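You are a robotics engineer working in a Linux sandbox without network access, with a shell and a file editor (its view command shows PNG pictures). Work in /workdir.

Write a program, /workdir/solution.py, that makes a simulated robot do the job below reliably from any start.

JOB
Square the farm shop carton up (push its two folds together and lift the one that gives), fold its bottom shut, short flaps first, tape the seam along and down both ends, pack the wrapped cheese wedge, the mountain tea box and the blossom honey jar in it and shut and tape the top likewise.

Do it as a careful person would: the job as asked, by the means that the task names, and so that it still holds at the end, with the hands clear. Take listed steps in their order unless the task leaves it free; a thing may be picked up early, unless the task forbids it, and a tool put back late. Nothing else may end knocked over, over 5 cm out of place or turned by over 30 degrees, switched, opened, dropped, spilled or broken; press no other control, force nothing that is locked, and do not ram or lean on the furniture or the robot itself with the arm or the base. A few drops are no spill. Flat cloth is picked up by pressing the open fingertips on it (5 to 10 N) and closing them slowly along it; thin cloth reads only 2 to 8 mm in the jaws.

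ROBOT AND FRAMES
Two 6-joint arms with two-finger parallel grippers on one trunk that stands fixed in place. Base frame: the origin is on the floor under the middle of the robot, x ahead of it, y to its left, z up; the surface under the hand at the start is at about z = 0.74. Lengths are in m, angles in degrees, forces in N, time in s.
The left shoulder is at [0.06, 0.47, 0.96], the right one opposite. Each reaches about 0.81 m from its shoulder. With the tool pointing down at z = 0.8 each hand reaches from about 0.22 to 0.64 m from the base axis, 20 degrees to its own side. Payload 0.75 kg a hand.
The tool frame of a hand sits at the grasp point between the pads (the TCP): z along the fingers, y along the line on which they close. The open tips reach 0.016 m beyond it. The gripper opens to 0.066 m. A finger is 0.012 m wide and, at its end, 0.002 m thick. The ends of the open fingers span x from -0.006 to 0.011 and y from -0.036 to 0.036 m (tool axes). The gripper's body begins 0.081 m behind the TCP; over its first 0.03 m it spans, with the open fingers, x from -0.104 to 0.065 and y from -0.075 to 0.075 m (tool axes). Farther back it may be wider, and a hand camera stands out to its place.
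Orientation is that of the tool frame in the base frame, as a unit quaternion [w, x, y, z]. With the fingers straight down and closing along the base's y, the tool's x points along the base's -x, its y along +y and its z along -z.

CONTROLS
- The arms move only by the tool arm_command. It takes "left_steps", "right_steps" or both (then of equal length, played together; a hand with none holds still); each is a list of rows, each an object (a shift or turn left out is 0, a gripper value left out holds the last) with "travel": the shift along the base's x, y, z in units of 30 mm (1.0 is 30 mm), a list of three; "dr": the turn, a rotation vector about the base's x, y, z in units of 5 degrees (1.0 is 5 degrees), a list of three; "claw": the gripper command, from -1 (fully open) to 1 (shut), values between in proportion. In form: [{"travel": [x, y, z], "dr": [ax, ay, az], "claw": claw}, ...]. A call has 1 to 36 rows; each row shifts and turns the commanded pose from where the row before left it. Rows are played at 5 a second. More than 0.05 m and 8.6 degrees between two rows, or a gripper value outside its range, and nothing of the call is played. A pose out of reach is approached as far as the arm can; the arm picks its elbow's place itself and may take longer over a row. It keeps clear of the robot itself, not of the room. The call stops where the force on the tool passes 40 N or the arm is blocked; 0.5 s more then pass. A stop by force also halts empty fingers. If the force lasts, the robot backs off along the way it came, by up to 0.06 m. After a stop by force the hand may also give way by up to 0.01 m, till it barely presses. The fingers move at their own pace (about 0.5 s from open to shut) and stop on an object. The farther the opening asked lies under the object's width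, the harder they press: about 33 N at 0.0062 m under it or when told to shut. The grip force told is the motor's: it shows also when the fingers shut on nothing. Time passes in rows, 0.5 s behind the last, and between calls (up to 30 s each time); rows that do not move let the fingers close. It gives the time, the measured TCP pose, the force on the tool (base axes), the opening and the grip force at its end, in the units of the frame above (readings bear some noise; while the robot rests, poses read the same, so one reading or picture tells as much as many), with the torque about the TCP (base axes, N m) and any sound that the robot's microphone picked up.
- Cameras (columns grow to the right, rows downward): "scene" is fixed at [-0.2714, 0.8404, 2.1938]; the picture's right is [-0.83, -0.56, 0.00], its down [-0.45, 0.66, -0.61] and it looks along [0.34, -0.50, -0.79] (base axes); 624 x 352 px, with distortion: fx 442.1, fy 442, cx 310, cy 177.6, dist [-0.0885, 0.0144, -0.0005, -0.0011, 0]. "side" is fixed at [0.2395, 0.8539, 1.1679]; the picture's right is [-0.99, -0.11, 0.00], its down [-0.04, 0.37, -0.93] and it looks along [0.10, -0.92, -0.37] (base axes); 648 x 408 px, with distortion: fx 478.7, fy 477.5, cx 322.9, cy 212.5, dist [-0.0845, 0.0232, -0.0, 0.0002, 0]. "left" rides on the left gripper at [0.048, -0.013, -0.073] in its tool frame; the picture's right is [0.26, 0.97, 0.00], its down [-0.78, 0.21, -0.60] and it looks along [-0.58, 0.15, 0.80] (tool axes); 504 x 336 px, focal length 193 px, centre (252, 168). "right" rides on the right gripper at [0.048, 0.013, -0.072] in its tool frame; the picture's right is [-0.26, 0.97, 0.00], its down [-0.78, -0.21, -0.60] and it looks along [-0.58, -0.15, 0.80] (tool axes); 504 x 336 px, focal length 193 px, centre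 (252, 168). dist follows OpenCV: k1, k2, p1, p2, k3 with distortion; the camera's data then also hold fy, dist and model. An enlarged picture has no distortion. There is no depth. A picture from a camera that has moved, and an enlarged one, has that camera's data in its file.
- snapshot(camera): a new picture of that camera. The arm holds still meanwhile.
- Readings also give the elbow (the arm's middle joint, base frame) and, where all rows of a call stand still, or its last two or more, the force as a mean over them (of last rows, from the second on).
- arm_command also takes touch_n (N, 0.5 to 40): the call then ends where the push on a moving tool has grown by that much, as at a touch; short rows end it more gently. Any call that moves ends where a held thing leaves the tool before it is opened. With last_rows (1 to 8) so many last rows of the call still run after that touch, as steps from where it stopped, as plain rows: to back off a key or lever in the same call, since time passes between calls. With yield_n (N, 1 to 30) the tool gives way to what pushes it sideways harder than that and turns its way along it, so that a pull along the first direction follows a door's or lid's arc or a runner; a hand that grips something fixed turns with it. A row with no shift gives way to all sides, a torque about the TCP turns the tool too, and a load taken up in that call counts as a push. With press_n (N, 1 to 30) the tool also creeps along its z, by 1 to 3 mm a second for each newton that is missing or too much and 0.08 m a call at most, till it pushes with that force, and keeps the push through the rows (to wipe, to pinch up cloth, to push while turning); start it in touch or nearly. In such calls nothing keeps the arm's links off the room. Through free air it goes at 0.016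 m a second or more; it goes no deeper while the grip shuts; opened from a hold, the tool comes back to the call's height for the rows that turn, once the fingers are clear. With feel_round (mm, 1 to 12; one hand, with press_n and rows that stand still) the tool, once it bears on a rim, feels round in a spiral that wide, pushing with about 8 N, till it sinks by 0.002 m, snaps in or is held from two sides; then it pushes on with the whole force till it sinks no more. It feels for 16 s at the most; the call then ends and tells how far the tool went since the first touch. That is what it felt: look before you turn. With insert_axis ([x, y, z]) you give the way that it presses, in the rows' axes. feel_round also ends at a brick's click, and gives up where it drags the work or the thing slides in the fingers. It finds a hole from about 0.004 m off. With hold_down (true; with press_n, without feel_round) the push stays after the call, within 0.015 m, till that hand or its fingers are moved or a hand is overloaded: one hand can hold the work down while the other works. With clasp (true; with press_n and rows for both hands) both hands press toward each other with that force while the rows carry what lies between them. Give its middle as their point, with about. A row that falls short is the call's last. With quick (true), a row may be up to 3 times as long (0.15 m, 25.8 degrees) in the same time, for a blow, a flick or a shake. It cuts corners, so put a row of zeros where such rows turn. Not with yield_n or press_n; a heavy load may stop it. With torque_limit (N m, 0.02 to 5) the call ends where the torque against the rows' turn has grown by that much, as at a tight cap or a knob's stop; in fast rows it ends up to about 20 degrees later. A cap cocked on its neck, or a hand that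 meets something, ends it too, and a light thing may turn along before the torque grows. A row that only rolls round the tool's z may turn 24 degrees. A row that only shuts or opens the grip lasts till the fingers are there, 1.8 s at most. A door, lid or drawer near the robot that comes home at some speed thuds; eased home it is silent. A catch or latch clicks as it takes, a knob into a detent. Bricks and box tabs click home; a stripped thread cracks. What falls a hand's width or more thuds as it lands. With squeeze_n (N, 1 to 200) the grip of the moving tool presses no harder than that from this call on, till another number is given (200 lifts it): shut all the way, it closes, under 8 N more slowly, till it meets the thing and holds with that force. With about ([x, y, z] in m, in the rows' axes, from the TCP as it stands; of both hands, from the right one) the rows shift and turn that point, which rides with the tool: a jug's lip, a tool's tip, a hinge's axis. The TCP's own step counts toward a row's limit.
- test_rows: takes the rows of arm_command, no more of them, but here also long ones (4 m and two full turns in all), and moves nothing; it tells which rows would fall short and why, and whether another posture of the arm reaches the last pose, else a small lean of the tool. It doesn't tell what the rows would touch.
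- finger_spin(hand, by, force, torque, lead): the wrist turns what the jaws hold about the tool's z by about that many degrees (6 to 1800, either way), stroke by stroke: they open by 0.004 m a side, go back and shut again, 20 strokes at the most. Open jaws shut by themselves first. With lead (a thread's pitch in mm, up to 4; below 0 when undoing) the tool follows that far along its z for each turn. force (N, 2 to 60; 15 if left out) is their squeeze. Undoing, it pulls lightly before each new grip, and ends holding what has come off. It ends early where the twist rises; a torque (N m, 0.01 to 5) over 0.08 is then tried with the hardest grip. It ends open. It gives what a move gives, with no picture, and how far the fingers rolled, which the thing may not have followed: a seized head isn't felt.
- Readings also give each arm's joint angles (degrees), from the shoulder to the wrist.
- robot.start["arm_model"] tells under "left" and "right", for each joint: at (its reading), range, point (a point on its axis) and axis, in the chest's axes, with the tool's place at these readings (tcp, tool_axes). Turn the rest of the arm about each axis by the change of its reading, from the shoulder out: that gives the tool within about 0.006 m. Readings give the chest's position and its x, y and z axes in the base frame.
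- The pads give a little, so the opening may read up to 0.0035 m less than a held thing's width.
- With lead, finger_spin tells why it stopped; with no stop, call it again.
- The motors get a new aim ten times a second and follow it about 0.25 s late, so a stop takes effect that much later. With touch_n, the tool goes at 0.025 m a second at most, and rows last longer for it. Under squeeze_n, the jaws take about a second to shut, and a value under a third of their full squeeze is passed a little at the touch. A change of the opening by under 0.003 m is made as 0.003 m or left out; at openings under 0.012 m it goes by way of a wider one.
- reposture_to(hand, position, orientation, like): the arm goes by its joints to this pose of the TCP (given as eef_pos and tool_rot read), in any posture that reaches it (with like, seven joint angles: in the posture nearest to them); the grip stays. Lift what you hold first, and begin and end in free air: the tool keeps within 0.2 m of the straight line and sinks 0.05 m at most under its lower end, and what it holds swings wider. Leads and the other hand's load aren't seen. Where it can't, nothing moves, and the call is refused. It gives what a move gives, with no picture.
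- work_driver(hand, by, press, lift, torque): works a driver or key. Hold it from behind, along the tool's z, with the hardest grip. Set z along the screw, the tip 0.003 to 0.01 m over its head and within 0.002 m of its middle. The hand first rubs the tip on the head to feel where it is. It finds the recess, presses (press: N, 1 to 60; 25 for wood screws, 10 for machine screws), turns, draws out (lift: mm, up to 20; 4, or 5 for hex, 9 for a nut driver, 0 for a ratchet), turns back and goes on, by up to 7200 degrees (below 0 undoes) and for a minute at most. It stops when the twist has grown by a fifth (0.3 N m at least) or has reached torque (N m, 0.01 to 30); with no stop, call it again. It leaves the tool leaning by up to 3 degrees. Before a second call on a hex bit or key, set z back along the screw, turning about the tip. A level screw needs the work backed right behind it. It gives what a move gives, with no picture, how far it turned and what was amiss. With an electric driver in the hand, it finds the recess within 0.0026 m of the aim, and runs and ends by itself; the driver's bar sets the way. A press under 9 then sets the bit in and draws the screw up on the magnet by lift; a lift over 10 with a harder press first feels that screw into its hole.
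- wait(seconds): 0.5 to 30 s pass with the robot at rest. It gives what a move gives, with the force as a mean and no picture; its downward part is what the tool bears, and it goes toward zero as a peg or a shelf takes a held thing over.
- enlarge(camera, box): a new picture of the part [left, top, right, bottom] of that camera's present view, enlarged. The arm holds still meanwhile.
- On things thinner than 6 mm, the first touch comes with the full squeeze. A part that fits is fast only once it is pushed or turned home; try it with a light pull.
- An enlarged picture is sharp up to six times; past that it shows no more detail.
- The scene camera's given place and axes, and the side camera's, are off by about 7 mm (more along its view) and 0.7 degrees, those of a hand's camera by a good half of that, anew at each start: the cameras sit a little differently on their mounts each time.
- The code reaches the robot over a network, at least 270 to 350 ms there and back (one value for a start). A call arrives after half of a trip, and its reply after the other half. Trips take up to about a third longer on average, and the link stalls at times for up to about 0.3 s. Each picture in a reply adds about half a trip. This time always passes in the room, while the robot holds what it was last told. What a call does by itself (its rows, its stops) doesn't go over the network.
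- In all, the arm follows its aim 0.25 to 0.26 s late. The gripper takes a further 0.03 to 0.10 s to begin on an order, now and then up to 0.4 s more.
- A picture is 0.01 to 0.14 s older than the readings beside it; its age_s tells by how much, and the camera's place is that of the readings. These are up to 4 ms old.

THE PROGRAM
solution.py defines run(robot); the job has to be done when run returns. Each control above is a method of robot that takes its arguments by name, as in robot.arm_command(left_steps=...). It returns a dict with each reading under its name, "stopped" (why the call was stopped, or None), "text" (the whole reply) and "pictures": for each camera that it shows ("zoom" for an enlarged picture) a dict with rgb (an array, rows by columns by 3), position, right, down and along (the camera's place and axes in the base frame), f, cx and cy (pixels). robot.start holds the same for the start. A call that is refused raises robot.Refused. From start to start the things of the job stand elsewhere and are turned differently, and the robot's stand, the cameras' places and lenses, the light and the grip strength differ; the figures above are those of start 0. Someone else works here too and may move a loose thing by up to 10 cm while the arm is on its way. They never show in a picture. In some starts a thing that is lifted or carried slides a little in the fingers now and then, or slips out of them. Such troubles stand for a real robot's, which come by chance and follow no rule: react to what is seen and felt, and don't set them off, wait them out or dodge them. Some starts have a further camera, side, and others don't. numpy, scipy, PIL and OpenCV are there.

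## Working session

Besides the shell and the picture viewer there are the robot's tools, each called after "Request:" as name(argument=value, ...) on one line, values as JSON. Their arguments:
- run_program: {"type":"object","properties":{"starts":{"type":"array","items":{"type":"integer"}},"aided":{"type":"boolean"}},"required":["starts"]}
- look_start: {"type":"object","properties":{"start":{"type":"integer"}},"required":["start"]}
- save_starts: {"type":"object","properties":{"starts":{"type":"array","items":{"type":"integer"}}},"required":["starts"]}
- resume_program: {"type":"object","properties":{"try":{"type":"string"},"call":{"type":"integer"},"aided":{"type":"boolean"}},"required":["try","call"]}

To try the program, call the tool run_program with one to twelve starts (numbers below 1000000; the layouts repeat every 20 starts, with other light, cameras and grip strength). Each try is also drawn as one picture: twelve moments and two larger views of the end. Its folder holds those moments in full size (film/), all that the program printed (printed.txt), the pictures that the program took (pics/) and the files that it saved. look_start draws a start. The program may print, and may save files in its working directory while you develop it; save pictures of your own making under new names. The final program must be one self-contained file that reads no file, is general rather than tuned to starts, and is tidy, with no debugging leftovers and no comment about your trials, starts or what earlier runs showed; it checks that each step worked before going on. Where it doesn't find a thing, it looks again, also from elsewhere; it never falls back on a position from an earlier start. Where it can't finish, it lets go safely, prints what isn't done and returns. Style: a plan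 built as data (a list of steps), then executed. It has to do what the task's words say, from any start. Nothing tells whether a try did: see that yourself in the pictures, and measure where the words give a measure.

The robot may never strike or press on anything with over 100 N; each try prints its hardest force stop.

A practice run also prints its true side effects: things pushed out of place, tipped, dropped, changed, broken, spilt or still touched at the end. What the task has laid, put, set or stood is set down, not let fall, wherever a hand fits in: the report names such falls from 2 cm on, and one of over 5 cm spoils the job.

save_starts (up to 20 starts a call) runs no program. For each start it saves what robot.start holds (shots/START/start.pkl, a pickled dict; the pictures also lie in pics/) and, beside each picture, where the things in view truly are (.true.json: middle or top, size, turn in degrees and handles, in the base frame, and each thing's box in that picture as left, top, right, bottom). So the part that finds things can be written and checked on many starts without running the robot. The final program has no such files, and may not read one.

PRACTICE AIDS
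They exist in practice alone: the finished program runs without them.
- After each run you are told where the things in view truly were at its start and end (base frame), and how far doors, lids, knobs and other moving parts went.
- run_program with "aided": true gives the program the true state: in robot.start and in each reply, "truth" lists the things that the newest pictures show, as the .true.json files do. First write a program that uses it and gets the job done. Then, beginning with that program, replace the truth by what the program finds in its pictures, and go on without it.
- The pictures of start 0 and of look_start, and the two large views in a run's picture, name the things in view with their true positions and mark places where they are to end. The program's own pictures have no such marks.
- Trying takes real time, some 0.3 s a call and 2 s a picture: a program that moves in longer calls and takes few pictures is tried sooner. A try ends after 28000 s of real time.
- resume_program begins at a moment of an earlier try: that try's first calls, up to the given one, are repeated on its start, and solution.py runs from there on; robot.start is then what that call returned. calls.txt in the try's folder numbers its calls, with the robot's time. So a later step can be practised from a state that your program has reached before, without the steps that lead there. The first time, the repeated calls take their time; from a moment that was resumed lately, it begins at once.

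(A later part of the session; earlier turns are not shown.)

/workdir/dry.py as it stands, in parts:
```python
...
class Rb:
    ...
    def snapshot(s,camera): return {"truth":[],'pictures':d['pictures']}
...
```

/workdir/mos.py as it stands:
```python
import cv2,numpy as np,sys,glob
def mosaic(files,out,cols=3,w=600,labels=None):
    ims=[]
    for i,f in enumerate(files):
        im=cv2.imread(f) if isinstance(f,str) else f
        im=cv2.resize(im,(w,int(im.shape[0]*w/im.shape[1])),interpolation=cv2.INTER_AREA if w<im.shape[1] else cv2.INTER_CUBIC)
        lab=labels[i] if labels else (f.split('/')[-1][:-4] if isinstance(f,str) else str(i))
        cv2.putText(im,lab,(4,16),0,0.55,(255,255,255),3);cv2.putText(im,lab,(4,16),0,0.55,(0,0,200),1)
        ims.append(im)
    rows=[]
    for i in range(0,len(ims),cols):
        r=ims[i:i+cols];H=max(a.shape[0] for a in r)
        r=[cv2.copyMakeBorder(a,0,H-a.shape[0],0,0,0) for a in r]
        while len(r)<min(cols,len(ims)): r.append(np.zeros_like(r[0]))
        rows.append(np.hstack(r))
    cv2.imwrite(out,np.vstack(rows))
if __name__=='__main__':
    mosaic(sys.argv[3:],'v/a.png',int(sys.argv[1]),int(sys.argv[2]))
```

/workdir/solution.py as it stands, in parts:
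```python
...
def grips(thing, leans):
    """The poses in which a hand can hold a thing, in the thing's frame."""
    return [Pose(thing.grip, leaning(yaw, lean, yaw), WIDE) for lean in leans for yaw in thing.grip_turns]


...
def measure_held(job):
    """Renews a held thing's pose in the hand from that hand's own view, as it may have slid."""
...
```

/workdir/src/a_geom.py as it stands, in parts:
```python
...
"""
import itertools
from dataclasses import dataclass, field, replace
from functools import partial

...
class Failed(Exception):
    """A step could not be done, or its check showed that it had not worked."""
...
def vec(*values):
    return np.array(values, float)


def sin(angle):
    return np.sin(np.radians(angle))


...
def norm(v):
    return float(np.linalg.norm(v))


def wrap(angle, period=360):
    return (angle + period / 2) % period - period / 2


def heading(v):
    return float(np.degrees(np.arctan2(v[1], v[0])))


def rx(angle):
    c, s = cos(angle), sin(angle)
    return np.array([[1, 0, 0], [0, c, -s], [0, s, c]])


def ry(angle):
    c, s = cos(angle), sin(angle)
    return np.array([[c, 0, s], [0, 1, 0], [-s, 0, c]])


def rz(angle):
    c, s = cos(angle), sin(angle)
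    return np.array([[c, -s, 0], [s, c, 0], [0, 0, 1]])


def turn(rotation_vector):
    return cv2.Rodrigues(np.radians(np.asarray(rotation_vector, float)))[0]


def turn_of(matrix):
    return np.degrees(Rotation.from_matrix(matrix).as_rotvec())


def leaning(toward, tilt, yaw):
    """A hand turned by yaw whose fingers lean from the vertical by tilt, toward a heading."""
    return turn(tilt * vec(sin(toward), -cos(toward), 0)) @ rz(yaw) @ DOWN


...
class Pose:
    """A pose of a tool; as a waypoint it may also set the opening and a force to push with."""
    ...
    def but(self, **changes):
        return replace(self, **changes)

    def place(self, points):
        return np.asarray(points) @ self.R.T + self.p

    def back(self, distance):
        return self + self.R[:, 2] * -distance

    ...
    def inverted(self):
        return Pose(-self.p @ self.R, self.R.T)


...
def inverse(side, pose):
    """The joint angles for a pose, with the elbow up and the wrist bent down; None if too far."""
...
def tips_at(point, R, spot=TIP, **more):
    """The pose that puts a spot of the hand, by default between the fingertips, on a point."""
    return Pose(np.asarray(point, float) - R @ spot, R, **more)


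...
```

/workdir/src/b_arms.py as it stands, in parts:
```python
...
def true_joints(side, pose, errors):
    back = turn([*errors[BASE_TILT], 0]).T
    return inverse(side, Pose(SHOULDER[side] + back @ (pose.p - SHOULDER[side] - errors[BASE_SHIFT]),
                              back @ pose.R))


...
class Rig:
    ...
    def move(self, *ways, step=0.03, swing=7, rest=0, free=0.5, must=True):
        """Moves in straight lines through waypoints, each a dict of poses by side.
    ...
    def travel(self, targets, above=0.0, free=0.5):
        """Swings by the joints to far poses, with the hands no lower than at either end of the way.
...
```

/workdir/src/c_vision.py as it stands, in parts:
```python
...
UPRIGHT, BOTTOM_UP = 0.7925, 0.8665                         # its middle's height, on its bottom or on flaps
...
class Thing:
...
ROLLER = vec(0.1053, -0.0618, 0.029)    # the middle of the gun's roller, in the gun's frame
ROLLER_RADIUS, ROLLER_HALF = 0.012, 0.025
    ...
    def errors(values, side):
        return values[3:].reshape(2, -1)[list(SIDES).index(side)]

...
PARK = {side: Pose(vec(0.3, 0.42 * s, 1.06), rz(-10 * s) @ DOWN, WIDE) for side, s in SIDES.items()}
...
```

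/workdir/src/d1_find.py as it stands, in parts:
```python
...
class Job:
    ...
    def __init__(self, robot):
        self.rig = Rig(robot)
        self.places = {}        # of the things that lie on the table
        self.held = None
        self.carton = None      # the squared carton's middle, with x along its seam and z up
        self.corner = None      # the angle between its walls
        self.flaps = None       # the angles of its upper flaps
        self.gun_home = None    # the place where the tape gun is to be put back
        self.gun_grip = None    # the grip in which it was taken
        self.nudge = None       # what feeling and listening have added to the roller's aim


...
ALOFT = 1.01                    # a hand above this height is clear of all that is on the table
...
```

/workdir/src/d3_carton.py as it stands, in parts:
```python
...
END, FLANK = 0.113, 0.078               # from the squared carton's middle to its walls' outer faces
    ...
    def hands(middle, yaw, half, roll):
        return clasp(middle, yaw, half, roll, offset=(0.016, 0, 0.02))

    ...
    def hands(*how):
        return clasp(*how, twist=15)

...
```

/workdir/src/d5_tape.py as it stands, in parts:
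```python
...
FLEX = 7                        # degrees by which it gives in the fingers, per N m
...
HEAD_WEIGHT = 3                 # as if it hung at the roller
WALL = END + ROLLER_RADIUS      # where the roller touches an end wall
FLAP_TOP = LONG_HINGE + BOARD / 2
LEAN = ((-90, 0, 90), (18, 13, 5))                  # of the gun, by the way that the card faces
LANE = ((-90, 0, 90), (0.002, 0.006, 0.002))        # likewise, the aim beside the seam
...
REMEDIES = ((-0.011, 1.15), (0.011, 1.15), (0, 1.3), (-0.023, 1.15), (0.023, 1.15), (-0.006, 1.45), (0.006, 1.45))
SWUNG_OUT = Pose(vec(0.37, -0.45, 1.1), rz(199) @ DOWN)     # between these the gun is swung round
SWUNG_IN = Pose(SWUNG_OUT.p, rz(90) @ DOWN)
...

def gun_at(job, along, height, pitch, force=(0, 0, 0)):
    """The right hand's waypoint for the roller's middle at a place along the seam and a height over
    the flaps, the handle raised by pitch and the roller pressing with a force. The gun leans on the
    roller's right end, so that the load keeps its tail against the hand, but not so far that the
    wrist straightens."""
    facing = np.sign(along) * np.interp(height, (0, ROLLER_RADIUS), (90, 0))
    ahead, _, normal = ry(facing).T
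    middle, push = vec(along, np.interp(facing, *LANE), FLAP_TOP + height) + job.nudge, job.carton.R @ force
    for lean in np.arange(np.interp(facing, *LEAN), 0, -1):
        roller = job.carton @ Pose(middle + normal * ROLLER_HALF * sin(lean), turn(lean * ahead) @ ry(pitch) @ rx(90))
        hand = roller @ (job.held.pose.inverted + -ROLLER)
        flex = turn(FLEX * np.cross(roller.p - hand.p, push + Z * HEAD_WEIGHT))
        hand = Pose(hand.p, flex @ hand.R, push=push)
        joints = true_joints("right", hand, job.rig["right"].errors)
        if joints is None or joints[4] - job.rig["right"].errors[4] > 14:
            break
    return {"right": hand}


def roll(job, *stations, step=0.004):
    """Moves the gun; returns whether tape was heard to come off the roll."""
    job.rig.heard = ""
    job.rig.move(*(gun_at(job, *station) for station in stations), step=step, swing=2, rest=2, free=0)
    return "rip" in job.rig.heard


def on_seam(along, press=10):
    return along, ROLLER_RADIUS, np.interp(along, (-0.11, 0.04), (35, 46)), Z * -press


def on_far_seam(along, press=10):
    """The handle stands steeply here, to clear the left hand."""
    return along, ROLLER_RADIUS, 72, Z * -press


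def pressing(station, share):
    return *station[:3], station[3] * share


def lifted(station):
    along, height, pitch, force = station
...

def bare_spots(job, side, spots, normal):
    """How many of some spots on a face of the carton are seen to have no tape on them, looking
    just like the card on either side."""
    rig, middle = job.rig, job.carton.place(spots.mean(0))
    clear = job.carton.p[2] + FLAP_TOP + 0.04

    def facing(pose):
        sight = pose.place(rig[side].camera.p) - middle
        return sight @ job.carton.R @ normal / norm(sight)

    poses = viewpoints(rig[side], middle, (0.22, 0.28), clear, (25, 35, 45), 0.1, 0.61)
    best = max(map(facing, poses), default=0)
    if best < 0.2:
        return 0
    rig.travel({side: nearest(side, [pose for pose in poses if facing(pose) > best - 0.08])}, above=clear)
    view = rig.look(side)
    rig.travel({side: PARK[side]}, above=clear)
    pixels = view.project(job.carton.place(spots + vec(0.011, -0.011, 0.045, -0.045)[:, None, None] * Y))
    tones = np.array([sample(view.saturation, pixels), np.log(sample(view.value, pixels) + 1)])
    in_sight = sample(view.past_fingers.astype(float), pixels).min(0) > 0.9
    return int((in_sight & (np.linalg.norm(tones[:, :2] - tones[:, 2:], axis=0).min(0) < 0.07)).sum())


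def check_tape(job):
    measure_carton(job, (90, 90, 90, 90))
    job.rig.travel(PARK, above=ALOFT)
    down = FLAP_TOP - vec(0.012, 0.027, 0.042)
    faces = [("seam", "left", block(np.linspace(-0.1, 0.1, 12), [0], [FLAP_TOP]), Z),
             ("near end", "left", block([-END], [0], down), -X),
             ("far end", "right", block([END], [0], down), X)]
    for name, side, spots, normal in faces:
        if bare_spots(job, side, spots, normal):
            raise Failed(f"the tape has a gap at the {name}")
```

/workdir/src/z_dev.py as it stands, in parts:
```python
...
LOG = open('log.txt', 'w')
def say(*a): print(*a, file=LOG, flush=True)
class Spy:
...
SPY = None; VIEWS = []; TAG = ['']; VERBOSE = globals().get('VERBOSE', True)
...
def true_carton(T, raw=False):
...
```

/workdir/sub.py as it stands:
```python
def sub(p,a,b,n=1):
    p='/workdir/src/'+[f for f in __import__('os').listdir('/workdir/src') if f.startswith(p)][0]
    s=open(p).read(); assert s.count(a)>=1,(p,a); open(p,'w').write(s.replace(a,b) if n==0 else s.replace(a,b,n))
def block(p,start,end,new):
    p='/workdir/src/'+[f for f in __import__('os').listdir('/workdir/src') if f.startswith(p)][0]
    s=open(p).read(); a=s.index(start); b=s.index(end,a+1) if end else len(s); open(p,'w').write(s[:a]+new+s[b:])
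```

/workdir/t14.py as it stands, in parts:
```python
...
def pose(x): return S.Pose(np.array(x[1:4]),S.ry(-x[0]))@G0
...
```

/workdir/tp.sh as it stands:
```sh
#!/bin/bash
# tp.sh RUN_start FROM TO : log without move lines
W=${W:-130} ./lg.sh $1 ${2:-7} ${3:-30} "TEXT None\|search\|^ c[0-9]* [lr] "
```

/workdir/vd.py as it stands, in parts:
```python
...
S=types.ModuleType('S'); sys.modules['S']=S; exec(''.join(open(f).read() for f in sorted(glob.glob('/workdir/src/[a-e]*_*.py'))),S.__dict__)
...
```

View /workdir/v/a.png

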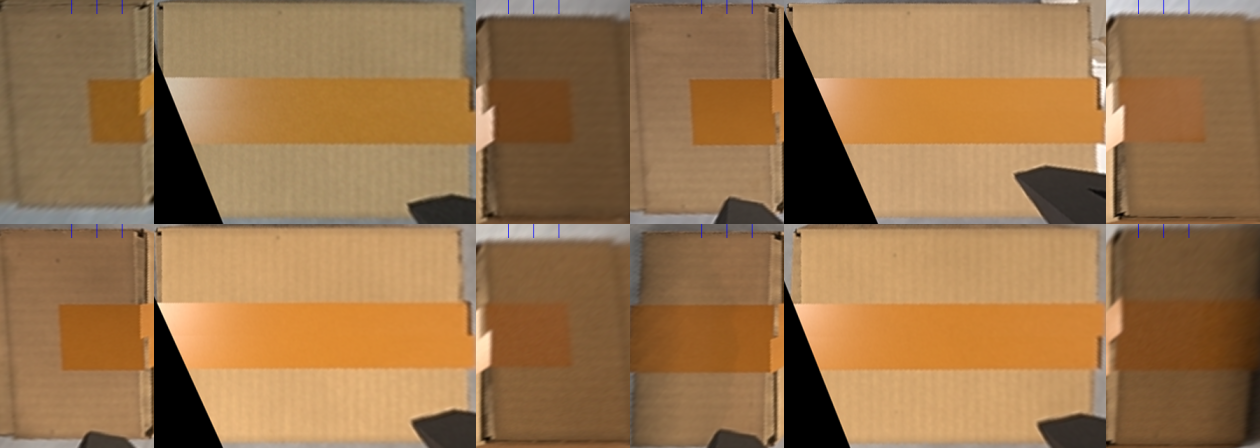

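```bash
cd /workdir; cp src/d5_tape.py x/d5_old.py; cat sub.py; cat build.py; python3 - <<'E'
from sub import *
block('d5','LEAN = ((-90','SWUNG_OUT = ','''FACINGS = (-90, 0, 90)          # of the near wall, the top and the far wall; on these the gun has:
LEAN = (18, 13, 5)              # a lean onto the roller's right end
TOE_IN = (0, 5, 3)              # a turn that steers the roller to the left
LANE = (0.002, 0.006, 0.002)    # an aim to the left of the seam
RIPS_PER_WALL = 3               # so often the roll is heard while an end gets its length of tape
# The tries at a stretch of tape: a shift across the seam, and a factor for the force.
TRIALS = ((0, 1), (0.015, 1.1), (-0.015, 1.1), (0, 1.3), (0.03, 1.1), (0.008, 1.3), (-0.008, 1.3), (-0.03, 1.1),
          (0.045, 1.1))
''')
block('d5','def gun_at(','def bare_spots(','''def gun_at(job, along, height, pitch, force=(0, 0, 0)):
    """The right hand's waypoint for the roller's middle at a place along the seam and a height over
    the flaps, the handle raised by pitch and the roller pressing with a force. Lean and toe-in keep
    the gun's tail against the hand; the lean is less where the wrist would straighten."""
    facing = np.sign(along) * np.interp(height, (0, ROLLER_RADIUS), (90, 0))
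    most, toe_in, lane = (np.interp(facing, FACINGS, values) for values in (LEAN, TOE_IN, LANE))
    ahead, _, normal = ry(facing).T
    middle, push = vec(along, lane, FLAP_TOP + height) + job.nudge, job.carton.R @ force
    for lean in np.arange(most, 0, -1):
        roller = job.carton @ Pose(middle + normal * ROLLER_HALF * sin(lean),
                                   turn(-toe_in * normal) @ turn(lean * ahead) @ ry(pitch) @ rx(90))
        hand = roller @ (job.held.pose.inverted + -ROLLER)
        flex = turn(FLEX * np.cross(roller.p - hand.p, push + Z * HEAD_WEIGHT))
        hand = Pose(hand.p, flex @ hand.R, push=push)
        joints = true_joints("right", hand, job.rig["right"].errors)
        if joints is None or joints[4] - job.rig["right"].errors[4] > 14:
            break
    return {"right": hand}


def roll(job, *stations, step=0.004):
    """Moves the gun, and returns what the tape was heard to do: "rip" as it comes off the roll,
    "snap" as it parts."""
    job.rig.heard = ""
    job.rig.move(*(gun_at(job, *station) for station in stations), step=step, swing=2, rest=2, free=0)
    return re.findall("rip|snap", job.rig.heard)


def gun_lag(job):
    return job.rig["right"].lag @ job.carton.R


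def pressing(station, share):
    return *station[:3], station[3] * share


def lift_roller(job, station):
    along, height, pitch, force = station
    roll(job, (along - 0.012 * np.sign(force[0]), height - 0.012 * np.sign(force[2]), pitch), step=0.008)


def set_roller(job, station, onward=None):
    """Presses the roller on, and returns the sounds. Just past an edge, it feels its way onward or
    back till it neither slips off that edge nor tears the tape by leaving a gap."""
    gap = False
    for _ in range(10):
        lift_roller(job, station)
        sounds = roll(job, pressing(station, 0), station)
        if onward is None:
            return sounds
        slipped = gun_lag(job) @ station[3] > 0.013 * norm(station[3])
        gap = not slipped and ("snap" in sounds or gap and not sounds)
        if not slipped and not gap:
            return sounds
        lift_roller(job, station)
        job.nudge += 0.005 * onward * (1 if slipped else -1)
    raise Failed("the roller would not stay on the carton")


def trials(job):
    """Shifts the roller's aim for one try after another, and yields the factors for its force."""
    aside = job.nudge[1]
    for shift, share in TRIALS:
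        job.nudge[1] = aside + shift
        yield share
    raise Failed("the tape would not stick")


def tape_wall(job, stations, onward=None):
    """Rolls up or down an end wall till enough tape has come off the roll in one piece, and returns
    the station where it has. If it only began too late, it begins again from farther back."""
    for share in trials(job):
        for _ in range(2):
            sounds, heard = set_roller(job, pressing(stations[0], share), onward), 0
            for at, station in enumerate(stations[1:], 1):
                news = roll(job, pressing(station, share))
                sounds, heard = sounds + news, at if news else heard
                if sounds[-RIPS_PER_WALL:] == ["rip"] * RIPS_PER_WALL:
                    return station
                if at - heard > 4 or station[1] + job.nudge[2] + gun_lag(job)[2] > -0.012 and onward is None:
                    break
            lift_roller(job, station)
            if not heard or at - heard > 3:
                break
            job.nudge[2] += 0.005 * np.sign(stations[0][1] - stations[1][1])


def tape_seam(job, stations, onward=None):
    """Rolls along the seam to the last station, or till the roller drops over the near edge, and
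    returns how far along the tape was last heard and where the roller ended. Where the tape falls
    silent or tears, it goes back there for another try."""
    heard = 0
    for share in trials(job):
        first = max(heard - 1, 0)
        set_roller(job, pressing(stations[first], share), None if first else onward)
        level, due = gun_lag(job)[2], heard + 7
        for at, station in list(enumerate(stations))[first + 1:]:
            sounds = roll(job, pressing(station, share))
            level = max(level, gun_lag(job)[2]) if station[0] < -0.085 else gun_lag(job)[2]
            dropped = gun_lag(job)[2] < level - 0.0035
            if "snap" in sounds or dropped and at - heard > 4:
                break
            if sounds:
                heard, due = at, at + 5
            if dropped or station is stations[-1] and at - heard < 5:
                return stations[heard][0], station[0]
            if at == due:
                break
        lift_roller(job, station)


def cut_tape(job, last):
    """Tips the gun over its roller till the blade meets the wall and the tape is heard to snap."""
    roll(job, pressing(last, 0.3))
    job.nudge[2] = 0
    for height, pitch in itertools.product((-0.048, -0.038), (45, 51, 57, 63)):
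        if roll(job, (-WALL, height, pitch, X * (3 if pitch < 50 else 4)))[-1:] == ["snap"]:
            return
    raise Failed("the tape was not cut")


def tape_far_end(job):
    """The handle stands steeply here, to clear the left hand."""
    rig, job.nudge = job.rig, np.zeros(3)
    rig.travel({"right": SWUNG_IN}, free=0)
    rig.travel(gun_at(job, WALL + 0.02, 0.03, 70), free=0)
    measure_held(job)
    rig["right"].contact = job.held.pose.place(ROLLER)
    rig.move(gun_at(job, WALL + 0.015, -0.047, 76), step=0.012, rest=2)
    tape_wall(job, [(WALL, height, 76, X * -8) for height in np.arange(-0.047, 0.015, 0.007)])
    job.nudge[2] = 0
    roll(job, (WALL, -0.005, 76), (WALL, 2 * ROLLER_RADIUS, 74))
    seam = [(along, ROLLER_RADIUS, 72, Z * -10) for along in np.arange(0.091, 0.02, -0.007)]
    job.taped_to = tape_seam(job, seam, -X)[0] + job.nudge[0]
    job.nudge[0] = 0


def tape_near_end(job):
    """The left hand makes way while the roller holds the flaps, and then steadies the far end."""
    rig = job.rig
    pitches = (15, 15) if job.carton.p[2] > UPRIGHT else (24, 39)       # to clear the platform

    def seam(first, last):
        return [(along, ROLLER_RADIUS, np.interp(along, (-0.11, 0.04), (35, 46)), Z * -10)
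                for along in np.arange(first, last, -0.007)]

    left = rig["left"].aim.but(push=np.zeros(3))
    rig.move({"left": left.back(0.025)}, {"left": left + job.carton.R @ vec(-0.01, 0.15, 0.05)}, step=0.015, free=0)
    roll(job, *((0.025, 0.03, pitch) for pitch in range(72, 45, -5)), step=0.008)
    job.taped_to, _ = tape_seam(job, seam(job.taped_to + 0.012, -0.07))
    hold = job.carton @ tips_at((0.08, 0.012, FLAP_TOP), leaning(-70, 35, -160), opening=0.03)
    rig.travel({"left": hold + job.carton.R @ vec(0, 0.12, 0.07)}, free=0)
    rig.move({"left": hold + Z * 0.05}, {"left": hold + Z * 0.01}, rest=2)
    rig.move({"left": hold.but(push=Z * -14)}, step=0.003, rest=2, free=0)
    job.nudge[0] = tape_seam(job, seam(job.taped_to, -0.17))[1] + END
    wall = [(-WALL, height, np.interp(height, (-0.06, -0.02), pitches[::-1]), X * 7)
            for height in np.arange(-0.02, -0.07, -0.007)]
    cut_tape(job, tape_wall(job, wall, -Z))
    rig.move(gun_at(job, -WALL - 0.025, -0.03, 50), gun_at(job, -WALL - 0.025, 0.06, 50), step=0.01, free=0)
    rig.move({"left": hold + Z * 0.06}, step=0.015, free=0)
    rig.travel({"left": PARK["left"]}, above=ALOFT)


''')
sub('d5','vec(0.012, 0.027, 0.042)','vec(0.015, 0.032, 0.05)')
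sub('a_','import itertools\n','import itertools\nimport re\n')
sub('d1',"        self.nudge = None ","        self.taped_to = None    # how far along the seam the tape has been laid\n        self.nudge = None ")
E
cat > x/w.py <<'E'
def where(job):
    SPY.snapshot(camera='scene'); T = SPY.fresh; t = T['red tape gun']; c = np.array(t['centre']); h = np.array(t['handles'][0])
    R0 = (job.rig['right'].pose @ job.held.pose).R; a = R0 @ vec(.0934, .017, 0); R = Rotation.align_vectors([c - h], [a])[0].as_matrix() @ R0
    u = (c - h) / norm(c - h); R = min((turn(u * k) @ R for k in range(-25, 26)), key=lambda Q: abs(np.degrees(np.arccos(Q[2, 2])) - t['tilt']) + .1 * norm(turn_of(Q @ R.T)))
    r = c + R @ (ROLLER - vec(-.0367, -.0098, .029)); k = true_carton(T, True)
    if k is None: return '?'
    F = Pose(k[0], rz(wrap(heading(k[1][:, 0]), 180))); G = F.R.T @ R; I = lambda v: ' '.join('%.0f' % x for x in v)
    return '@%s p%.0f ax %s in %s C %s' % (I(F.inverted.place(r) * 1000 - (0, 0, 52.5)), heading([G[0, 0], -G[2, 0]]), I(G[[0, 2], 2] * 57), I(turn_of(R0.T @ R)), I([*((F.p - job.carton.p) @ F.R * 1000)[:2], wrap(heading(F.R[:, 0]) - heading(job.carton.R[:, 0]))]))
NROLL = [0]
def roll(job, *w, step=.004):
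    global VERBOSE
    job.rig.heard = ""; VERBOSE = False
    job.rig.move(*(gun_at(job, *x) for x in w), step=step, swing=2, rest=2, free=0); VERBOSE = True; h = re.findall('rip|snap', job.rig.heard); v = np.hstack(w[-1]); a = job.rig['right']
    NROLL[0] = 0 if h or len(w) > 1 else NROLL[0] + 1
    if len(v) > 3 or h:
        short = NROLL[0] % 3 and globals().get('WHERE', 1) < 2
        if short: say('.', end='')
        else: say('c%d' % SPY.n, '%.0f %.0f %.0f f%.0f' % ((v[0] + job.nudge[0]) * 1000, job.nudge[1] * 1000, (v[1] + job.nudge[2]) * 1000, norm(v[3:])), 'e', *(gun_lag(job) * 1000).round().astype(int), 'M%.1f' % SPY.last['right_moment'][1], where(job) if globals().get('WHERE', 1) else '', ''.join(x[0].upper() for x in h))
    return h
E
sed -i 's/^def say(\*a): print(\*a, file=LOG, flush=True)/def say(*a, **k): print(*a, file=LOG, flush=True, **k)/' src/z_dev.py
sed -i "s/ s\/ dC .\*\\\\\]\/\/; s\/: rip\/R\///" lg.sh; cat lg.sh; python3 build.py; python3 dry2.py 10 2>&1 | tail -5
```

```text
def sub(p,a,b,n=1):
    p='/workdir/src/'+[f for f in __import__('os').listdir('/workdir/src') if f.startswith(p)][0]
    s=open(p).read(); assert s.count(a)>=1,(p,a); open(p,'w').write(s.replace(a,b) if n==0 else s.replace(a,b,n))
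def block(p,start,end,new):
    p='/workdir/src/'+[f for f in __import__('os').listdir('/workdir/src') if f.startswith(p)][0]
    s=open(p).read(); a=s.index(start); b=s.index(end,a+1) if end else len(s); open(p,'w').write(s[:a]+new+s[b:])
"""python3 build.py [final] [extra files...] [@RUN:STEP]"""
import sys,glob,pickle
args=sys.argv[1:]
src=''.join(open(f).read() for f in sorted(glob.glob('src/[a-e]*_*.py'))).rstrip()+'\n'
if 'final' not in args:
    for a in args:
        if a[0]=='@':
            r,k=a[1:].split(':'); d=glob.glob(f'runs/{r}*')[0]; h=pickle.load(open(d+'/state.pkl','rb')); k=int(k)
            src+='RESUME=%r\n'%((k,)+h[k],); print('resume',d.split('/')[1],'call',h[k][0])
        elif '=' in a: src+=a+'\n'
    src+=open('src/z_dev.py').read()
    for a in args:
        if a.endswith('.py'): src+='\n'+open(a).read()
open('solution.py','w').write(src)
#!/bin/bash
# lg.sh RUN_start STEP_FROM [STEP_TO] [grep -v pattern]
f=$(ls -d runs/$1)/log.txt; awk -v a=$2 -v b=${3:-$2} '/^== /{k=$2} k>=a&&k<=b' $f | grep -v "${4:-^zzzz}" | grep -v '^  File\|^    [a-z]\|^Trace\|^ *[~^]' | sed 's/  */ /g; s/\[ /[/g; s/ \]/]/g; s/\b0\././g;' | cut -c1-${W:-200}
The carton is packed and taped.
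calls 375
10 cpu 7 clock 1283
   == 5 fold the bottom's !!! c90 ['gap 0.027']
```

```bash
cd /workdir; python3 build.py x/w.py HALT=1 LAST=10 @079_start10:9
```

```text
resume 079_start10 call 192
```

Request:
resume_program(try="079_start10", call=192, aided=true)

```text
start 10: the program ran to its end; ended at 798 s after 132 calls; force stops 0; side effects: parcel gun is still touched; picture: runs/080_start10/film.png
truly, at the start (base frame, m): farm shop carton middle [0.375, -0.125, 0.742], turned -90.0 degrees; wrapped cheese wedge middle [0.377, 0.276, 0.76], turned -153.0 degrees; farm shop carton inside top [0.33, -0.125, 0.818], turned -90.0 degrees; mountain tea box middle [0.527, 0.107, 0.76], turned -171.0 degrees; blossom honey jar middle [0.384, 0.109, 0.771], turned -175.0 degrees; farm shop carton left bottom flap middle [0.29, -0.09, 0.748], turned to 0.0 degrees (shut 90.0, open 0.0); farm shop carton left wall middle [0.375, -0.09, 0.748], turned to 2.0 degrees (shut 90.0, open 0.0); farm shop carton front bottom flap middle [0.286, -0.125, 0.742], turned to 0.0 degrees (shut 90.0, open 0.0); farm shop carton left top flap middle [0.46, -0.09, 0.748], turned to 0.0 degrees (shut 90.0, open 0.0); farm shop carton front top flap middle [0.464, -0.125, 0.742], turned to 0.0 degrees (shut 90.0, open 0.0); farm shop carton back bottom flap middle [0.286, -0.275, 0.751], turned to 0.0 degrees (shut 90.0, open 0.0); farm shop carton back wall middle [0.375, -0.275, 0.751], turned to 178.0 degrees (shut 90.0, open 0.0); farm shop carton right bottom flap middle [0.29, -0.31, 0.744], turned to -0.0 degrees (shut 90.0, open 0.0); farm shop carton right wall middle [0.375, -0.31, 0.744], turned to 2.0 degrees (shut 90.0, open 0.0); farm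 shop carton back top flap middle [0.464, -0.275, 0.751], turned to 0.0 degrees (shut 90.0, open 0.0); farm shop carton right top flap middle [0.46, -0.31, 0.744], turned to -0.0 degrees (shut 90.0, open 0.0)
truly, at the end (base frame, m): farm shop carton middle [0.334, -0.103, 0.866], turned -13.0 degrees; wrapped cheese wedge middle [0.575, 0.248, 0.76], turned 0.0 degrees; farm shop carton inside top [0.351, -0.028, 0.911], turned -13.0 degrees; mountain tea box middle [0.255, 0.198, 0.76], turned -91.0 degrees; blossom honey jar middle [0.576, 0.153, 0.771], turned -175.0 degrees; red tape gun middle [0.146, 0.04, 1.114], turned -21.0 degrees; farm shop carton left bottom flap middle [0.276, -0.009, 0.911], turned to 93.5 degrees (shut 90.0, open 0.0); farm shop carton left wall middle [0.239, -0.002, 0.866], turned to 92.3 degrees (shut 90.0, open 0.0); farm shop carton back bottom flap middle [0.353, 0.011, 0.917], turned to 90.4 degrees (shut 90.0, open 0.0); farm shop carton front bottom flap middle [0.342, -0.065, 0.917], turned to 90.3 degrees (shut 90.0, open 0.0); farm shop carton back wall middle [0.362, 0.048, 0.866], turned to 87.7 degrees (shut 90.0, open 0.0); farm shop carton left top flap middle [0.239, -0.002, 0.782], turned to -0.0 degrees (shut 90.0, open 0.0); farm shop carton right bottom flap middle [0.42, -0.045, 0.909], turned to 96.2 degrees (shut 90.0, open 0.0)
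truly, parts that move: farm shop carton left bottom flap turns from 90 (shut) to 0 (open) degrees: 0 at the start, 0 to 153.6 on the way, 93.5 at the end; farm shop carton left wall turns from 90 (shut) to 0 (open) degrees: 2 at the start, 2 to 135 on the way, 92.3 at the end; farm shop carton front bottom flap turns from 90 (shut) to 0 (open) degrees: 0 at the start, -1.7 to 90.5 on the way, 90.3 at the end; farm shop carton left top flap turns from 90 (shut) to 0 (open) degrees: 0 at the start, 0 to 0 on the way, -0 at the end; farm shop carton front top flap turns from 90 (shut) to 0 (open) degrees: 0 at the start, -0.5 to 3 on the way, -0.5 at the end; farm shop carton back bottom flap turns from 90 (shut) to 0 (open) degrees: 0 at the start, 0 to 90.4 on the way, 90.4 at the end; farm shop carton back wall turns from 90 (shut) to 0 (open) degrees: 178 at the start, 45 to 178 on the way, 87.7 at the end; farm shop carton right bottom flap turns from 90 (shut) to 0 (open) degrees: -0 at the start, -0 to 158.4 on the way, 96.2 at the end
calls 324
```

```bash
cd /workdir; ./tp.sh '080*' 9 10
```

```text
== 9 tape the bottom's far end (call 192)
 HELD c196 tape gun [-3. 3. -1. 3.] sup .59 err mm [4. 10. -.]
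c199 125 0 -47 f8 e 4 -1 -4 M-1.3 @126 -4 -49 p81 ax 3 6 in -6 -0 4 C -11 -15 -1 R
c202 125 0 -33 f8 e 4 0 -4 M-1.0 @126 -3 -37 p81 ax 4 6 in -6 -0 4 C -11 -16 -1 R
c206 125 0 -12 f8 e 3 -1 -5 M-1.1 @125 -3 -17 p81 ax 4 6 in -6 -0 4 C -11 -16 -1 R
c210 91 0 12 f10 e 2 2 -2 M-.5 @106 3 13 p70 ax 5 -9 in -8 0 1 C -11 -15 -1 R
c214 70 0 12 f10 e 6 -2 -3 M-.1 @95 -4 13 p68 ax 2 -8 in -6 -1 2 C -11 -15 -1 R
..c218 49 0 12 f10 e 8 -2 -5 M-.3 @80 -5 13 p67 ax 3 -8 in -6 -0 3 C -11 -15 -1 
c220 42 0 12 f10 e 7 -3 -5 M-.6 @75 -7 13 p66 ax 3 -8 in -6 -1 3 C -11 -15 -1 R
c224 21 0 12 f10 e 7 -1 -5 M-.5 @53 -7 13 p66 ax 4 -7 in -7 -1 3 C -11 -15 -1 R
== 10 tape the bottom's seam and near end (call 225)
c229 33 0 12 f10 e 1 1 -4 M-.7 @46 -1 12 p44 ax 0 -6 in -6 -1 4 C -11 -14 -1 
c233 12 0 12 f10 e 5 1 -6 M-.5 @30 -7 11 p43 ax -0 -4 in -7 -2 4 C -11 -14 -1 R
c236 -2 0 12 f10 e 6 1 -7 M-.5 @18 -10 10 p41 ax 0 -3 in -8 -2 4 C -11 -14 -1 R
c240 -23 0 12 f10 e 6 1 -7 M-.6 @-3 -9 10 p40 ax 1 -2 in -9 -2 4 C -11 -14 -1 R
c243 -37 0 12 f10 e 6 1 -7 M-.7 @-17 -9 10 p39 ax 0 -2 in -8 -2 4 C -11 -14 -1 R
c247 -58 0 12 f10 e 5 1 -6 M-.7 @-39 -10 11 p38 ax 0 -2 in -9 -2 4 C -11 -14 -1 R
. c250 l [.475 .096 1.002] e [.5 -.5 .3] [.2 .1 .4] F [-6 5 0] w .03 q [-32 27 70 -33 65 154]
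c254 -58 0 12 f10 e 2 2 -4 M-1.0 @-43 -2 11 p38 ax -1 -5 in -6 -2 4 C -11 -16 -1 
c257 -72 0 12 f10 e 5 1 -7 M-.8 @-53 -9 11 p37 ax -0 -2 in -8 -2 4 C -11 -16 -1 R
c261 -93 0 12 f10 e 5 1 -6 M-.8 @-75 -13 11 p35 ax -1 -1 in -9 -3 4 C -11 -16 -1 R
c265 -114 0 12 f10 e 5 1 -7 M-.6 @-95 -12 11 p34 ax -1 -1 in -9 -3 4 C -11 -16 -1 R
..c270 -140 0 -20 f7 e 5 0 -1 M0.8 @-124 -30 -19 p14 ax 1 -5 in 7 -12 -3 C -8 -18 1 
..c274 -140 0 -41 f7 e 4 -1 1 M0.8 @-125 -30 -34 p13 ax 2 -6 in 8 -12 -3 C -8 -18 1 
c280 -140 15 -20 f8 e 5 0 0 M1.0 @-125 -15 -20 p14 ax 1 -6 in 7 -11 -3 C -8 -18 2 R
..c284 -140 15 -41 f8 e 3 -2 1 M0.9 @-125 -13 -33 p13 ax 2 -6 in 8 -11 -4 C -8 -18 2 
..c290 -140 -15 -20 f8 e 9 -1 -1 M0.9 @-124 -42 -18 p14 ax -1 -6 in 8 -11 -3 C -7 -20 3 
..c294 -140 -15 -41 f8 e 6 -2 1 M0.8 @-124 -41 -30 p12 ax 0 -6 in 8 -11 -3 C -7 -20 3 
..c300 -140 0 -20 f9 e 9 0 -2 M1.0 @-126 -24 -19 p14 ax -3 -6 in 7 -12 -4 C -5 -21 4 
..c304 -140 0 -41 f9 e 7 -1 1 M0.9 @-125 -25 -29 p11 ax -3 -6 in 8 -12 -3 C -5 -21 4 
c310 -140 30 -20 f8 e 7 -1 -1 M0.9 @-126 10 -20 p14 ax -2 -6 in 7 -12 -4 C -5 -22 5 R
c312 -140 30 -27 f8 e 5 -1 1 M0.9 @-127 11 -22 p13 ax -2 -6 in 8 -11 -3 C -5 -22 5 R
c316 -140 30 -48 f8 e 4 -1 -1 M0.9 @-127 10 -42 p13 ax -2 -6 in 8 -12 -3 C -5 -22 5 R
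c320 -140 30 -48 f4 e 4 1 -8 M0.5 @-130 13 -54 p50 ax -2 4 in 8 -11 -4 C -5 -22 5 S
```

```bash
cd /workdir; cat > t20.py <<'E'
from vd import *
from types import SimpleNamespace as NS
def job(h):
    j=NS(carton=S.Pose(S.vec(.355,-.015,h),S.rz(-16)),nudge=np.zeros(3),rig={'right':NS(errors=np.zeros(17))})
    j.held=NS(pose=S.Pose(S.X*.01,S.ry(-S.DROOP))@S.grips(S.GUN,[0])[0].inverted); return j
tj=S.true_joints; S.true_joints=lambda *a: None
for h in (S.BOTTOM_UP,S.UPRIGHT):
    j=job(h); print(h)
    for name,st in (('far',(S.WALL,-.03,76,S.X*-8)),('t72',(.09,.012,72,S.Z*-10)),('t72',(.02,.012,72,S.Z*-10)),('t46',(.04,.012,46,S.Z*-10)),('t35',(-.11,.012,35,S.Z*-10)),('near',(-S.WALL,-.02,15 if h>.8 else 24,S.X*7)),('near',(-S.WALL,-.05,15 if h>.8 else 35,S.X*7)),('cut',(-S.WALL,-.048,51,S.X*4))):
        out=[]
        for lean in (5,13,18,24,30,36):
            S.LEAN=(lean,)*3; p=S.gun_at(j,*st)['right']; q=S.inverse('right',p); P=p.place(S.HAND_POINTS)
            out.append('None' if q is None else '%d/%d/%d z%d'%(q[3],q[4],q[5],P[:,2].min()*1000))
        print(name,st[0].__round__(2),' | '.join(out), p.p, q.round()[:3] if q is not None else '')
E
python3 t20.py
```

```text
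0.8665
far 0.12 16/58/-30 z1065 | 8/58/-19 z1064 | 2/59/-11 z1064 | -3/61/-3 z1063 | -8/65/3 z1063 | -13/69/9 z1062 [ 0.498 -0.021  1.084] [50. 36. 40.]
t72 0.09 5/38/-28 z1103 | 14/26/-35 z1106 | 24/20/-44 z1106 | 48/14/-67 z1102 | 89/12/-109 z1095 | 123/17/-141 z1082 [ 0.382 -0.119  1.114] [ 41. -10. 122.]
t72 0.02 -6/36/-12 z1103 | -6/24/-11 z1106 | -5/17/-11 z1106 | -3/8/-12 z1102 | 126/0/-141 z1095 | 169/10/175 z1082 [ 0.314 -0.1    1.114] [ 55. -16. 128.]
t46 0.04 -57/38/25 z1063 | -72/35/44 z1062 | -83/34/56 z1057 | -96/36/72 z1049 | -108/40/86 z1040 | -117/45/99 z1030 [ 0.263 -0.058  1.088] [ 80.  -5. 127.]
t35 -0.11 -70/64/39 z1032 | -78/65/52 z1026 | -83/66/59 z1022 | -88/69/68 z1015 | -93/73/77 z1008 | -97/77/85 z999 [0.096 0.007 1.069] [109.  15. 108.]
near -0.12 -94/75/40 z912 | -98/71/45 z913 | -102/68/49 z913 | -107/65/52 z914 | -112/63/57 z914 | -119/60/61 z915 [ 0.048 -0.02   0.983] [111.  10. 132.]
near -0.12 -95/75/44 z882 | -100/71/50 z883 | -104/69/53 z883 | -109/67/58 z884 | -115/65/62 z884 | -122/63/67 z885 [ 0.048 -0.02   0.953] [111.  16. 133.]
cut -0.12 -66/47/33 z1006 | -67/39/30 z1006 | -66/34/27 z1006 | -64/28/21 z1006 | -59/21/13 z1006 | -48/15/-1 z1006 [0.126 0.009 1.044] [ 87.  -4. 116.]
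0.7925
far 0.12 19/44/-36 z991 | 9/44/-21 z990 | 3/44/-12 z990 | -3/46/-2 z989 | -10/50/6 z989 | -15/54/14 z988 [ 0.498 -0.021  1.01 ] [50. 33. 59.]
t72 0.09 8/24/-31 z1029 | 27/13/-49 z1032 | 60/9/-81 z1032 | 114/11/-135 z1028 | 138/19/-159 z1021 | 148/29/-169 z1008 [ 0.382 -0.119  1.04 ] [ 41.  -2. 130.]
t72 0.02 -10/22/-8 z1029 | -13/11/-4 z1032 | -26/3/9 z1032 | -174/6/158 z1028 | 177/15/166 z1021 | 175/26/168 z1008 [ 0.314 -0.1    1.04 ] [ 55.  -8. 136.]
t46 0.04 -74/33/46 z989 | -92/33/68 z988 | -103/35/81 z983 | -114/40/95 z975 | -122/46/106 z966 | -128/54/116 z956 [ 0.263 -0.058  1.014] [ 80.   5. 133.]
t35 -0.11 -76/60/52 z958 | -84/63/65 z952 | -88/65/73 z948 | -93/69/81 z941 | -96/74/90 z934 | -99/79/97 z925 [0.096 0.007 0.995] [109.  24. 111.]
near -0.12 -92/69/50 z872 | -98/65/55 z873 | -102/63/58 z873 | -108/60/62 z874 | -115/57/67 z875 | -123/55/71 z876 [ 0.062 -0.014  0.936] [107.  15. 132.]
near -0.12 -90/61/54 z881 | -96/55/58 z882 | -101/52/61 z883 | -107/49/64 z884 | -115/45/68 z885 | -124/41/73 z886 [ 0.085 -0.006  0.935] [101.  11. 131.]
cut -0.12 -78/44/50 z932 | -83/36/51 z932 | -86/31/51 z932 | -91/25/52 z932 | -98/18/54 z932 | -109/12/61 z932 [0.126 0.009 0.97 ] [ 87.   3. 124.]
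```

```bash
cd /workdir; python3 - <<'E'
from sub import *
sub('d5','LEAN = (18, 13, 5) ','LEAN = (30, 22, 5) ')
sub('d5','LANE = (0.002, 0.006, 0.002)','LANE = (0.002, 0.009, 0.003)')
block('d5','    for lean in np.arange(most, 0, -1):','def roll(','''    hands = []
    for lean in np.arange(4, most + 1):
        roller = job.carton @ Pose(middle + normal * ROLLER_HALF * sin(lean),
                                   turn(-toe_in * normal) @ turn(lean * ahead) @ ry(pitch) @ rx(90))
        hand = roller @ (job.held.pose.inverted + -ROLLER)
        flex = turn(FLEX * np.cross(roller.p - hand.p, push + Z * HEAD_WEIGHT))
        hand = Pose(hand.p, flex @ hand.R, push=push)
        joints = true_joints("right", hand, job.rig["right"].errors)
        if hands and joints is not None and joints[4] - job.rig["right"].errors[4] < 14:
            break
        hands.append(hand)
    return {"right": hands[-1]}


''')
E
sed -i "s/short = NROLL\[0\] % 3 and globals().get('WHERE', 1) < 2/short = NROLL[0] % 3 and not (globals().get('WHERE', 1) == 2 and v[0] < -.115)/" x/w.py
python3 build.py x/w.py HALT=1 LAST=10 WHERE=2 @079_start10:9
```

```text
resume 079_start10 call 192
```

Request:
resume_program(try="079_start10", call=192, aided=true)

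```text
start 10: the program ran to its end; ended at 760 s after 112 calls; force stops 0; side effects: parcel gun is still touched; picture: runs/081_start10/film.png
truly, at the start (base frame, m): farm shop carton middle [0.375, -0.125, 0.742], turned -90.0 degrees; wrapped cheese wedge middle [0.377, 0.276, 0.76], turned -153.0 degrees; farm shop carton inside top [0.33, -0.125, 0.818], turned -90.0 degrees; mountain tea box middle [0.527, 0.107, 0.76], turned -171.0 degrees; blossom honey jar middle [0.384, 0.109, 0.771], turned -175.0 degrees; farm shop carton left bottom flap middle [0.29, -0.09, 0.748], turned to 0.0 degrees (shut 90.0, open 0.0); farm shop carton left wall middle [0.375, -0.09, 0.748], turned to 2.0 degrees (shut 90.0, open 0.0); farm shop carton front bottom flap middle [0.286, -0.125, 0.742], turned to 0.0 degrees (shut 90.0, open 0.0); farm shop carton left top flap middle [0.46, -0.09, 0.748], turned to 0.0 degrees (shut 90.0, open 0.0); farm shop carton front top flap middle [0.464, -0.125, 0.742], turned to 0.0 degrees (shut 90.0, open 0.0); farm shop carton back bottom flap middle [0.286, -0.275, 0.751], turned to 0.0 degrees (shut 90.0, open 0.0); farm shop carton back wall middle [0.375, -0.275, 0.751], turned to 178.0 degrees (shut 90.0, open 0.0); farm shop carton right bottom flap middle [0.29, -0.31, 0.744], turned to -0.0 degrees (shut 90.0, open 0.0); farm shop carton right wall middle [0.375, -0.31, 0.744], turned to 2.0 degrees (shut 90.0, open 0.0); farm shop carton back top flap middle [0.464, -0.275, 0.751], turned to 0.0 degrees (shut 90.0, open 0.0); farm shop carton right top flap middle [0.46, -0.31, 0.744], turned to -0.0 degrees (shut 90.0, open 0.0)
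truly, at the end (base frame, m): farm shop carton middle [0.342, -0.11, 0.866], turned -10.0 degrees; wrapped cheese wedge middle [0.575, 0.248, 0.76], turned 0.0 degrees; farm shop carton inside top [0.354, -0.034, 0.911], turned -10.0 degrees; mountain tea box middle [0.255, 0.198, 0.76], turned -91.0 degrees; blossom honey jar middle [0.576, 0.153, 0.771], turned -175.0 degrees; red tape gun middle [0.139, 0.009, 1.109], turned -10.0 degrees; farm shop carton left bottom flap middle [0.279, -0.02, 0.911], turned to 94.0 degrees (shut 90.0, open 0.0); farm shop carton left wall middle [0.241, -0.015, 0.866], turned to 92.4 degrees (shut 90.0, open 0.0); farm shop carton back bottom flap middle [0.355, 0.005, 0.917], turned to 90.4 degrees (shut 90.0, open 0.0); farm shop carton front bottom flap middle [0.348, -0.072, 0.917], turned to 90.4 degrees (shut 90.0, open 0.0); farm shop carton back wall middle [0.361, 0.042, 0.866], turned to 87.6 degrees (shut 90.0, open 0.0); farm shop carton left top flap middle [0.241, -0.015, 0.782], turned to -0.0 degrees (shut 90.0, open 0.0); farm shop carton right bottom flap middle [0.424, -0.048, 0.909], turned to 96.2 degrees (shut 90.0, open 0.0)
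truly, parts that move: farm shop carton left bottom flap turns from 90 (shut) to 0 (open) degrees: 0 at the start, 0 to 94 on the way, 94 at the end; farm shop carton left wall turns from 90 (shut) to 0 (open) degrees: 2 at the start, 2 to 92.4 on the way, 92.4 at the end; farm shop carton front bottom flap turns from 90 (shut) to 0 (open) degrees: 0 at the start, 0 to 90.5 on the way, 90.4 at the end; farm shop carton left top flap turns from 90 (shut) to 0 (open) degrees: 0 at the start, 0 to 0 on the way, -0 at the end; farm shop carton front top flap turns from 90 (shut) to 0 (open) degrees: 0 at the start, -0.6 to 4.6 on the way, -0.6 at the end; farm shop carton back bottom flap turns from 90 (shut) to 0 (open) degrees: 0 at the start, 0 to 90.4 on the way, 90.4 at the end; farm shop carton back wall turns from 90 (shut) to 0 (open) degrees: 178 at the start, 87.6 to 178 on the way, 87.6 at the end; farm shop carton right bottom flap turns from 90 (shut) to 0 (open) degrees: -0 at the start, -0 to 96.2 on the way, 96.2 at the end
calls 304
```

```bash
cd /workdir; ./tp.sh '081*' 9 10
```

```text
== 9 tape the bottom's far end (call 192)
 HELD c196 tape gun [-3. 3. -2. 3.] sup .54 err mm [6. 10. 1.]
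c199 125 0 -47 f8 e 4 -2 -4 M-1.2 @125 -6 -48 p80 ax 5 7 in -8 -1 4 C -10 -16 -1 R
c202 125 0 -33 f8 e 4 0 -4 M-1.0 @126 -5 -35 p80 ax 6 7 in -8 -1 5 C -10 -16 -1 R
c206 125 0 -12 f8 e 3 -1 -5 M-1.1 @125 -6 -15 p80 ax 7 7 in -9 -1 4 C -10 -16 -1 R
c210 91 0 12 f10 e 3 -1 1 M-.6 @99 -1 15 p71 ax 2 -17 in -6 -0 -0 C -10 -16 -1 R
c213 77 0 12 f10 e 6 -2 0 M-.3 @94 -2 15 p70 ax 2 -16 in -5 -0 -0 C -10 -16 -1 R
..c217 56 0 12 f10 e 8 -3 -2 M-.3 @77 -6 14 p69 ax 4 -14 in -7 -1 0 C -10 -16 -1 
c219 49 0 12 f10 e 7 -4 -1 M-.5 @67 -7 14 p70 ax 4 -13 in -7 -1 0 C -10 -16 -1 R
c223 28 0 12 f10 e 8 -4 -3 M-.5 @54 -8 14 p68 ax 3 -13 in -6 -1 1 C -10 -16 -1 R
.== 10 tape the bottom's seam and near end (call 225)
c229 40 0 12 f10 e 0 1 -2 M-.9 @49 -2 13 p44 ax -0 -14 in -5 -1 3 C -10 -15 -1 
c233 19 0 12 f10 e 5 1 -4 M-.8 @35 -7 13 p42 ax -1 -13 in -5 -1 4 C -10 -14 -1 R
c237 -2 0 12 f10 e 5 0 -5 M-.8 @17 -9 13 p40 ax -0 -12 in -6 -2 4 C -10 -14 -1 R
c240 -16 0 12 f10 e 5 0 -5 M-.9 @1 -9 13 p39 ax -0 -12 in -6 -1 4 C -10 -14 -1 R
c244 -37 0 12 f10 e 4 0 -5 M-.8 @-21 -10 14 p38 ax -1 -12 in -6 -1 4 C -10 -14 -1 R
c247 -51 0 12 f10 e 5 1 -6 M-.9 @-36 -9 13 p37 ax -1 -12 in -6 -1 4 C -10 -14 -1 R
.. c251 l [.474 .099 1.001] e [-.4 2.1 -1.5] [.2 .1 .4] F [-12 7 -3] w .03 q [-32 26 71 -33 65 154]
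c255 -51 0 12 f10 e 1 1 -2 M-1.1 @-38 -3 15 p37 ax -1 -13 in -5 -2 4 C -10 -18 -1 
c259 -72 0 12 f10 e 4 2 -5 M-.9 @-57 -6 12 p36 ax -2 -12 in -6 -2 3 C -10 -19 -1 R
c263 -93 0 12 f10 e 5 3 -5 M-1.0 @-76 -5 13 p34 ax -3 -12 in -5 -2 4 C -10 -19 -1 R
c266 -107 0 12 f10 e 5 3 -5 M-1.0 @-90 -6 13 p33 ax -3 -11 in -6 -3 4 C -10 -19 -1 R
.c269 -121 0 12 f10 e -2 1 -15 M0.2 @-159 -28 -35 p49 ax -21 -14 in 8 -14 -2 C -10 -19 -1 
c272 -133 0 -20 f7 e 5 0 -1 M1.1 @-125 -24 -22 p15 ax 3 -5 in 8 -14 -3 C -2 -24 7 
c274 -133 0 -27 f7 e 4 0 0 M0.9 @-125 -24 -24 p14 ax 3 -5 in 8 -14 -3 C -2 -24 7 
c276 -133 0 -34 f7 e 2 0 2 M0.8 @-124 -23 -26 p13 ax 4 -4 in 8 -14 -3 C -2 -24 7 
c278 -133 0 -41 f7 e 2 -1 0 M0.9 @-124 -23 -34 p13 ax 4 -4 in 8 -14 -3 C -2 -24 7 
c280 -133 0 -48 f7 e 3 -2 0 M0.6 @-124 -24 -43 p13 ax 3 -5 in 9 -14 -3 C -2 -25 7 
c282 -133 0 -55 f7 e 3 -2 0 M0.8 @-125 -24 -49 p13 ax 4 -4 in 8 -14 -4 C -2 -25 7 
c286 -133 15 -20 f8 e 3 0 -1 M1.1 @-126 -9 -22 p15 ax 2 -5 in 8 -14 -4 C -2 -25 8 R
c288 -133 15 -27 f8 e 2 0 2 M1.0 @-125 -7 -21 p14 ax 3 -5 in 8 -14 -3 C -2 -25 8 R
c290 -133 15 -34 f8 e 1 -1 3 M1.0 @-125 -8 -28 p14 ax 3 -4 in 8 -14 -4 C -2 -25 8 
c292 -133 15 -41 f8 e 1 -2 2 M1.0 @-125 -8 -34 p13 ax 3 -5 in 9 -14 -4 C -2 -25 8 
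c294 -133 15 -48 f8 e 1 -3 1 M0.8 @-124 -10 -41 p13 ax 3 -4 in 8 -14 -3 C -1 -25 8 R
c296 -133 15 -48 f2 e 3 -1 -5 M0.4 @-126 4 -53 p15 ax 6 -4 in 9 -14 -3 C -1 -25 8 
c298 -133 15 -48 f3 e 3 3 -3 M0.3 @-126 1 -50 p44 ax 5 5 in 8 -14 -3 C -1 -25 8 
c300 -133 15 -48 f4 e 2 2 -6 M0.6 @-128 -2 -50 p49 ax 4 7 in 9 -14 -3 C -1 -25 8 S
```

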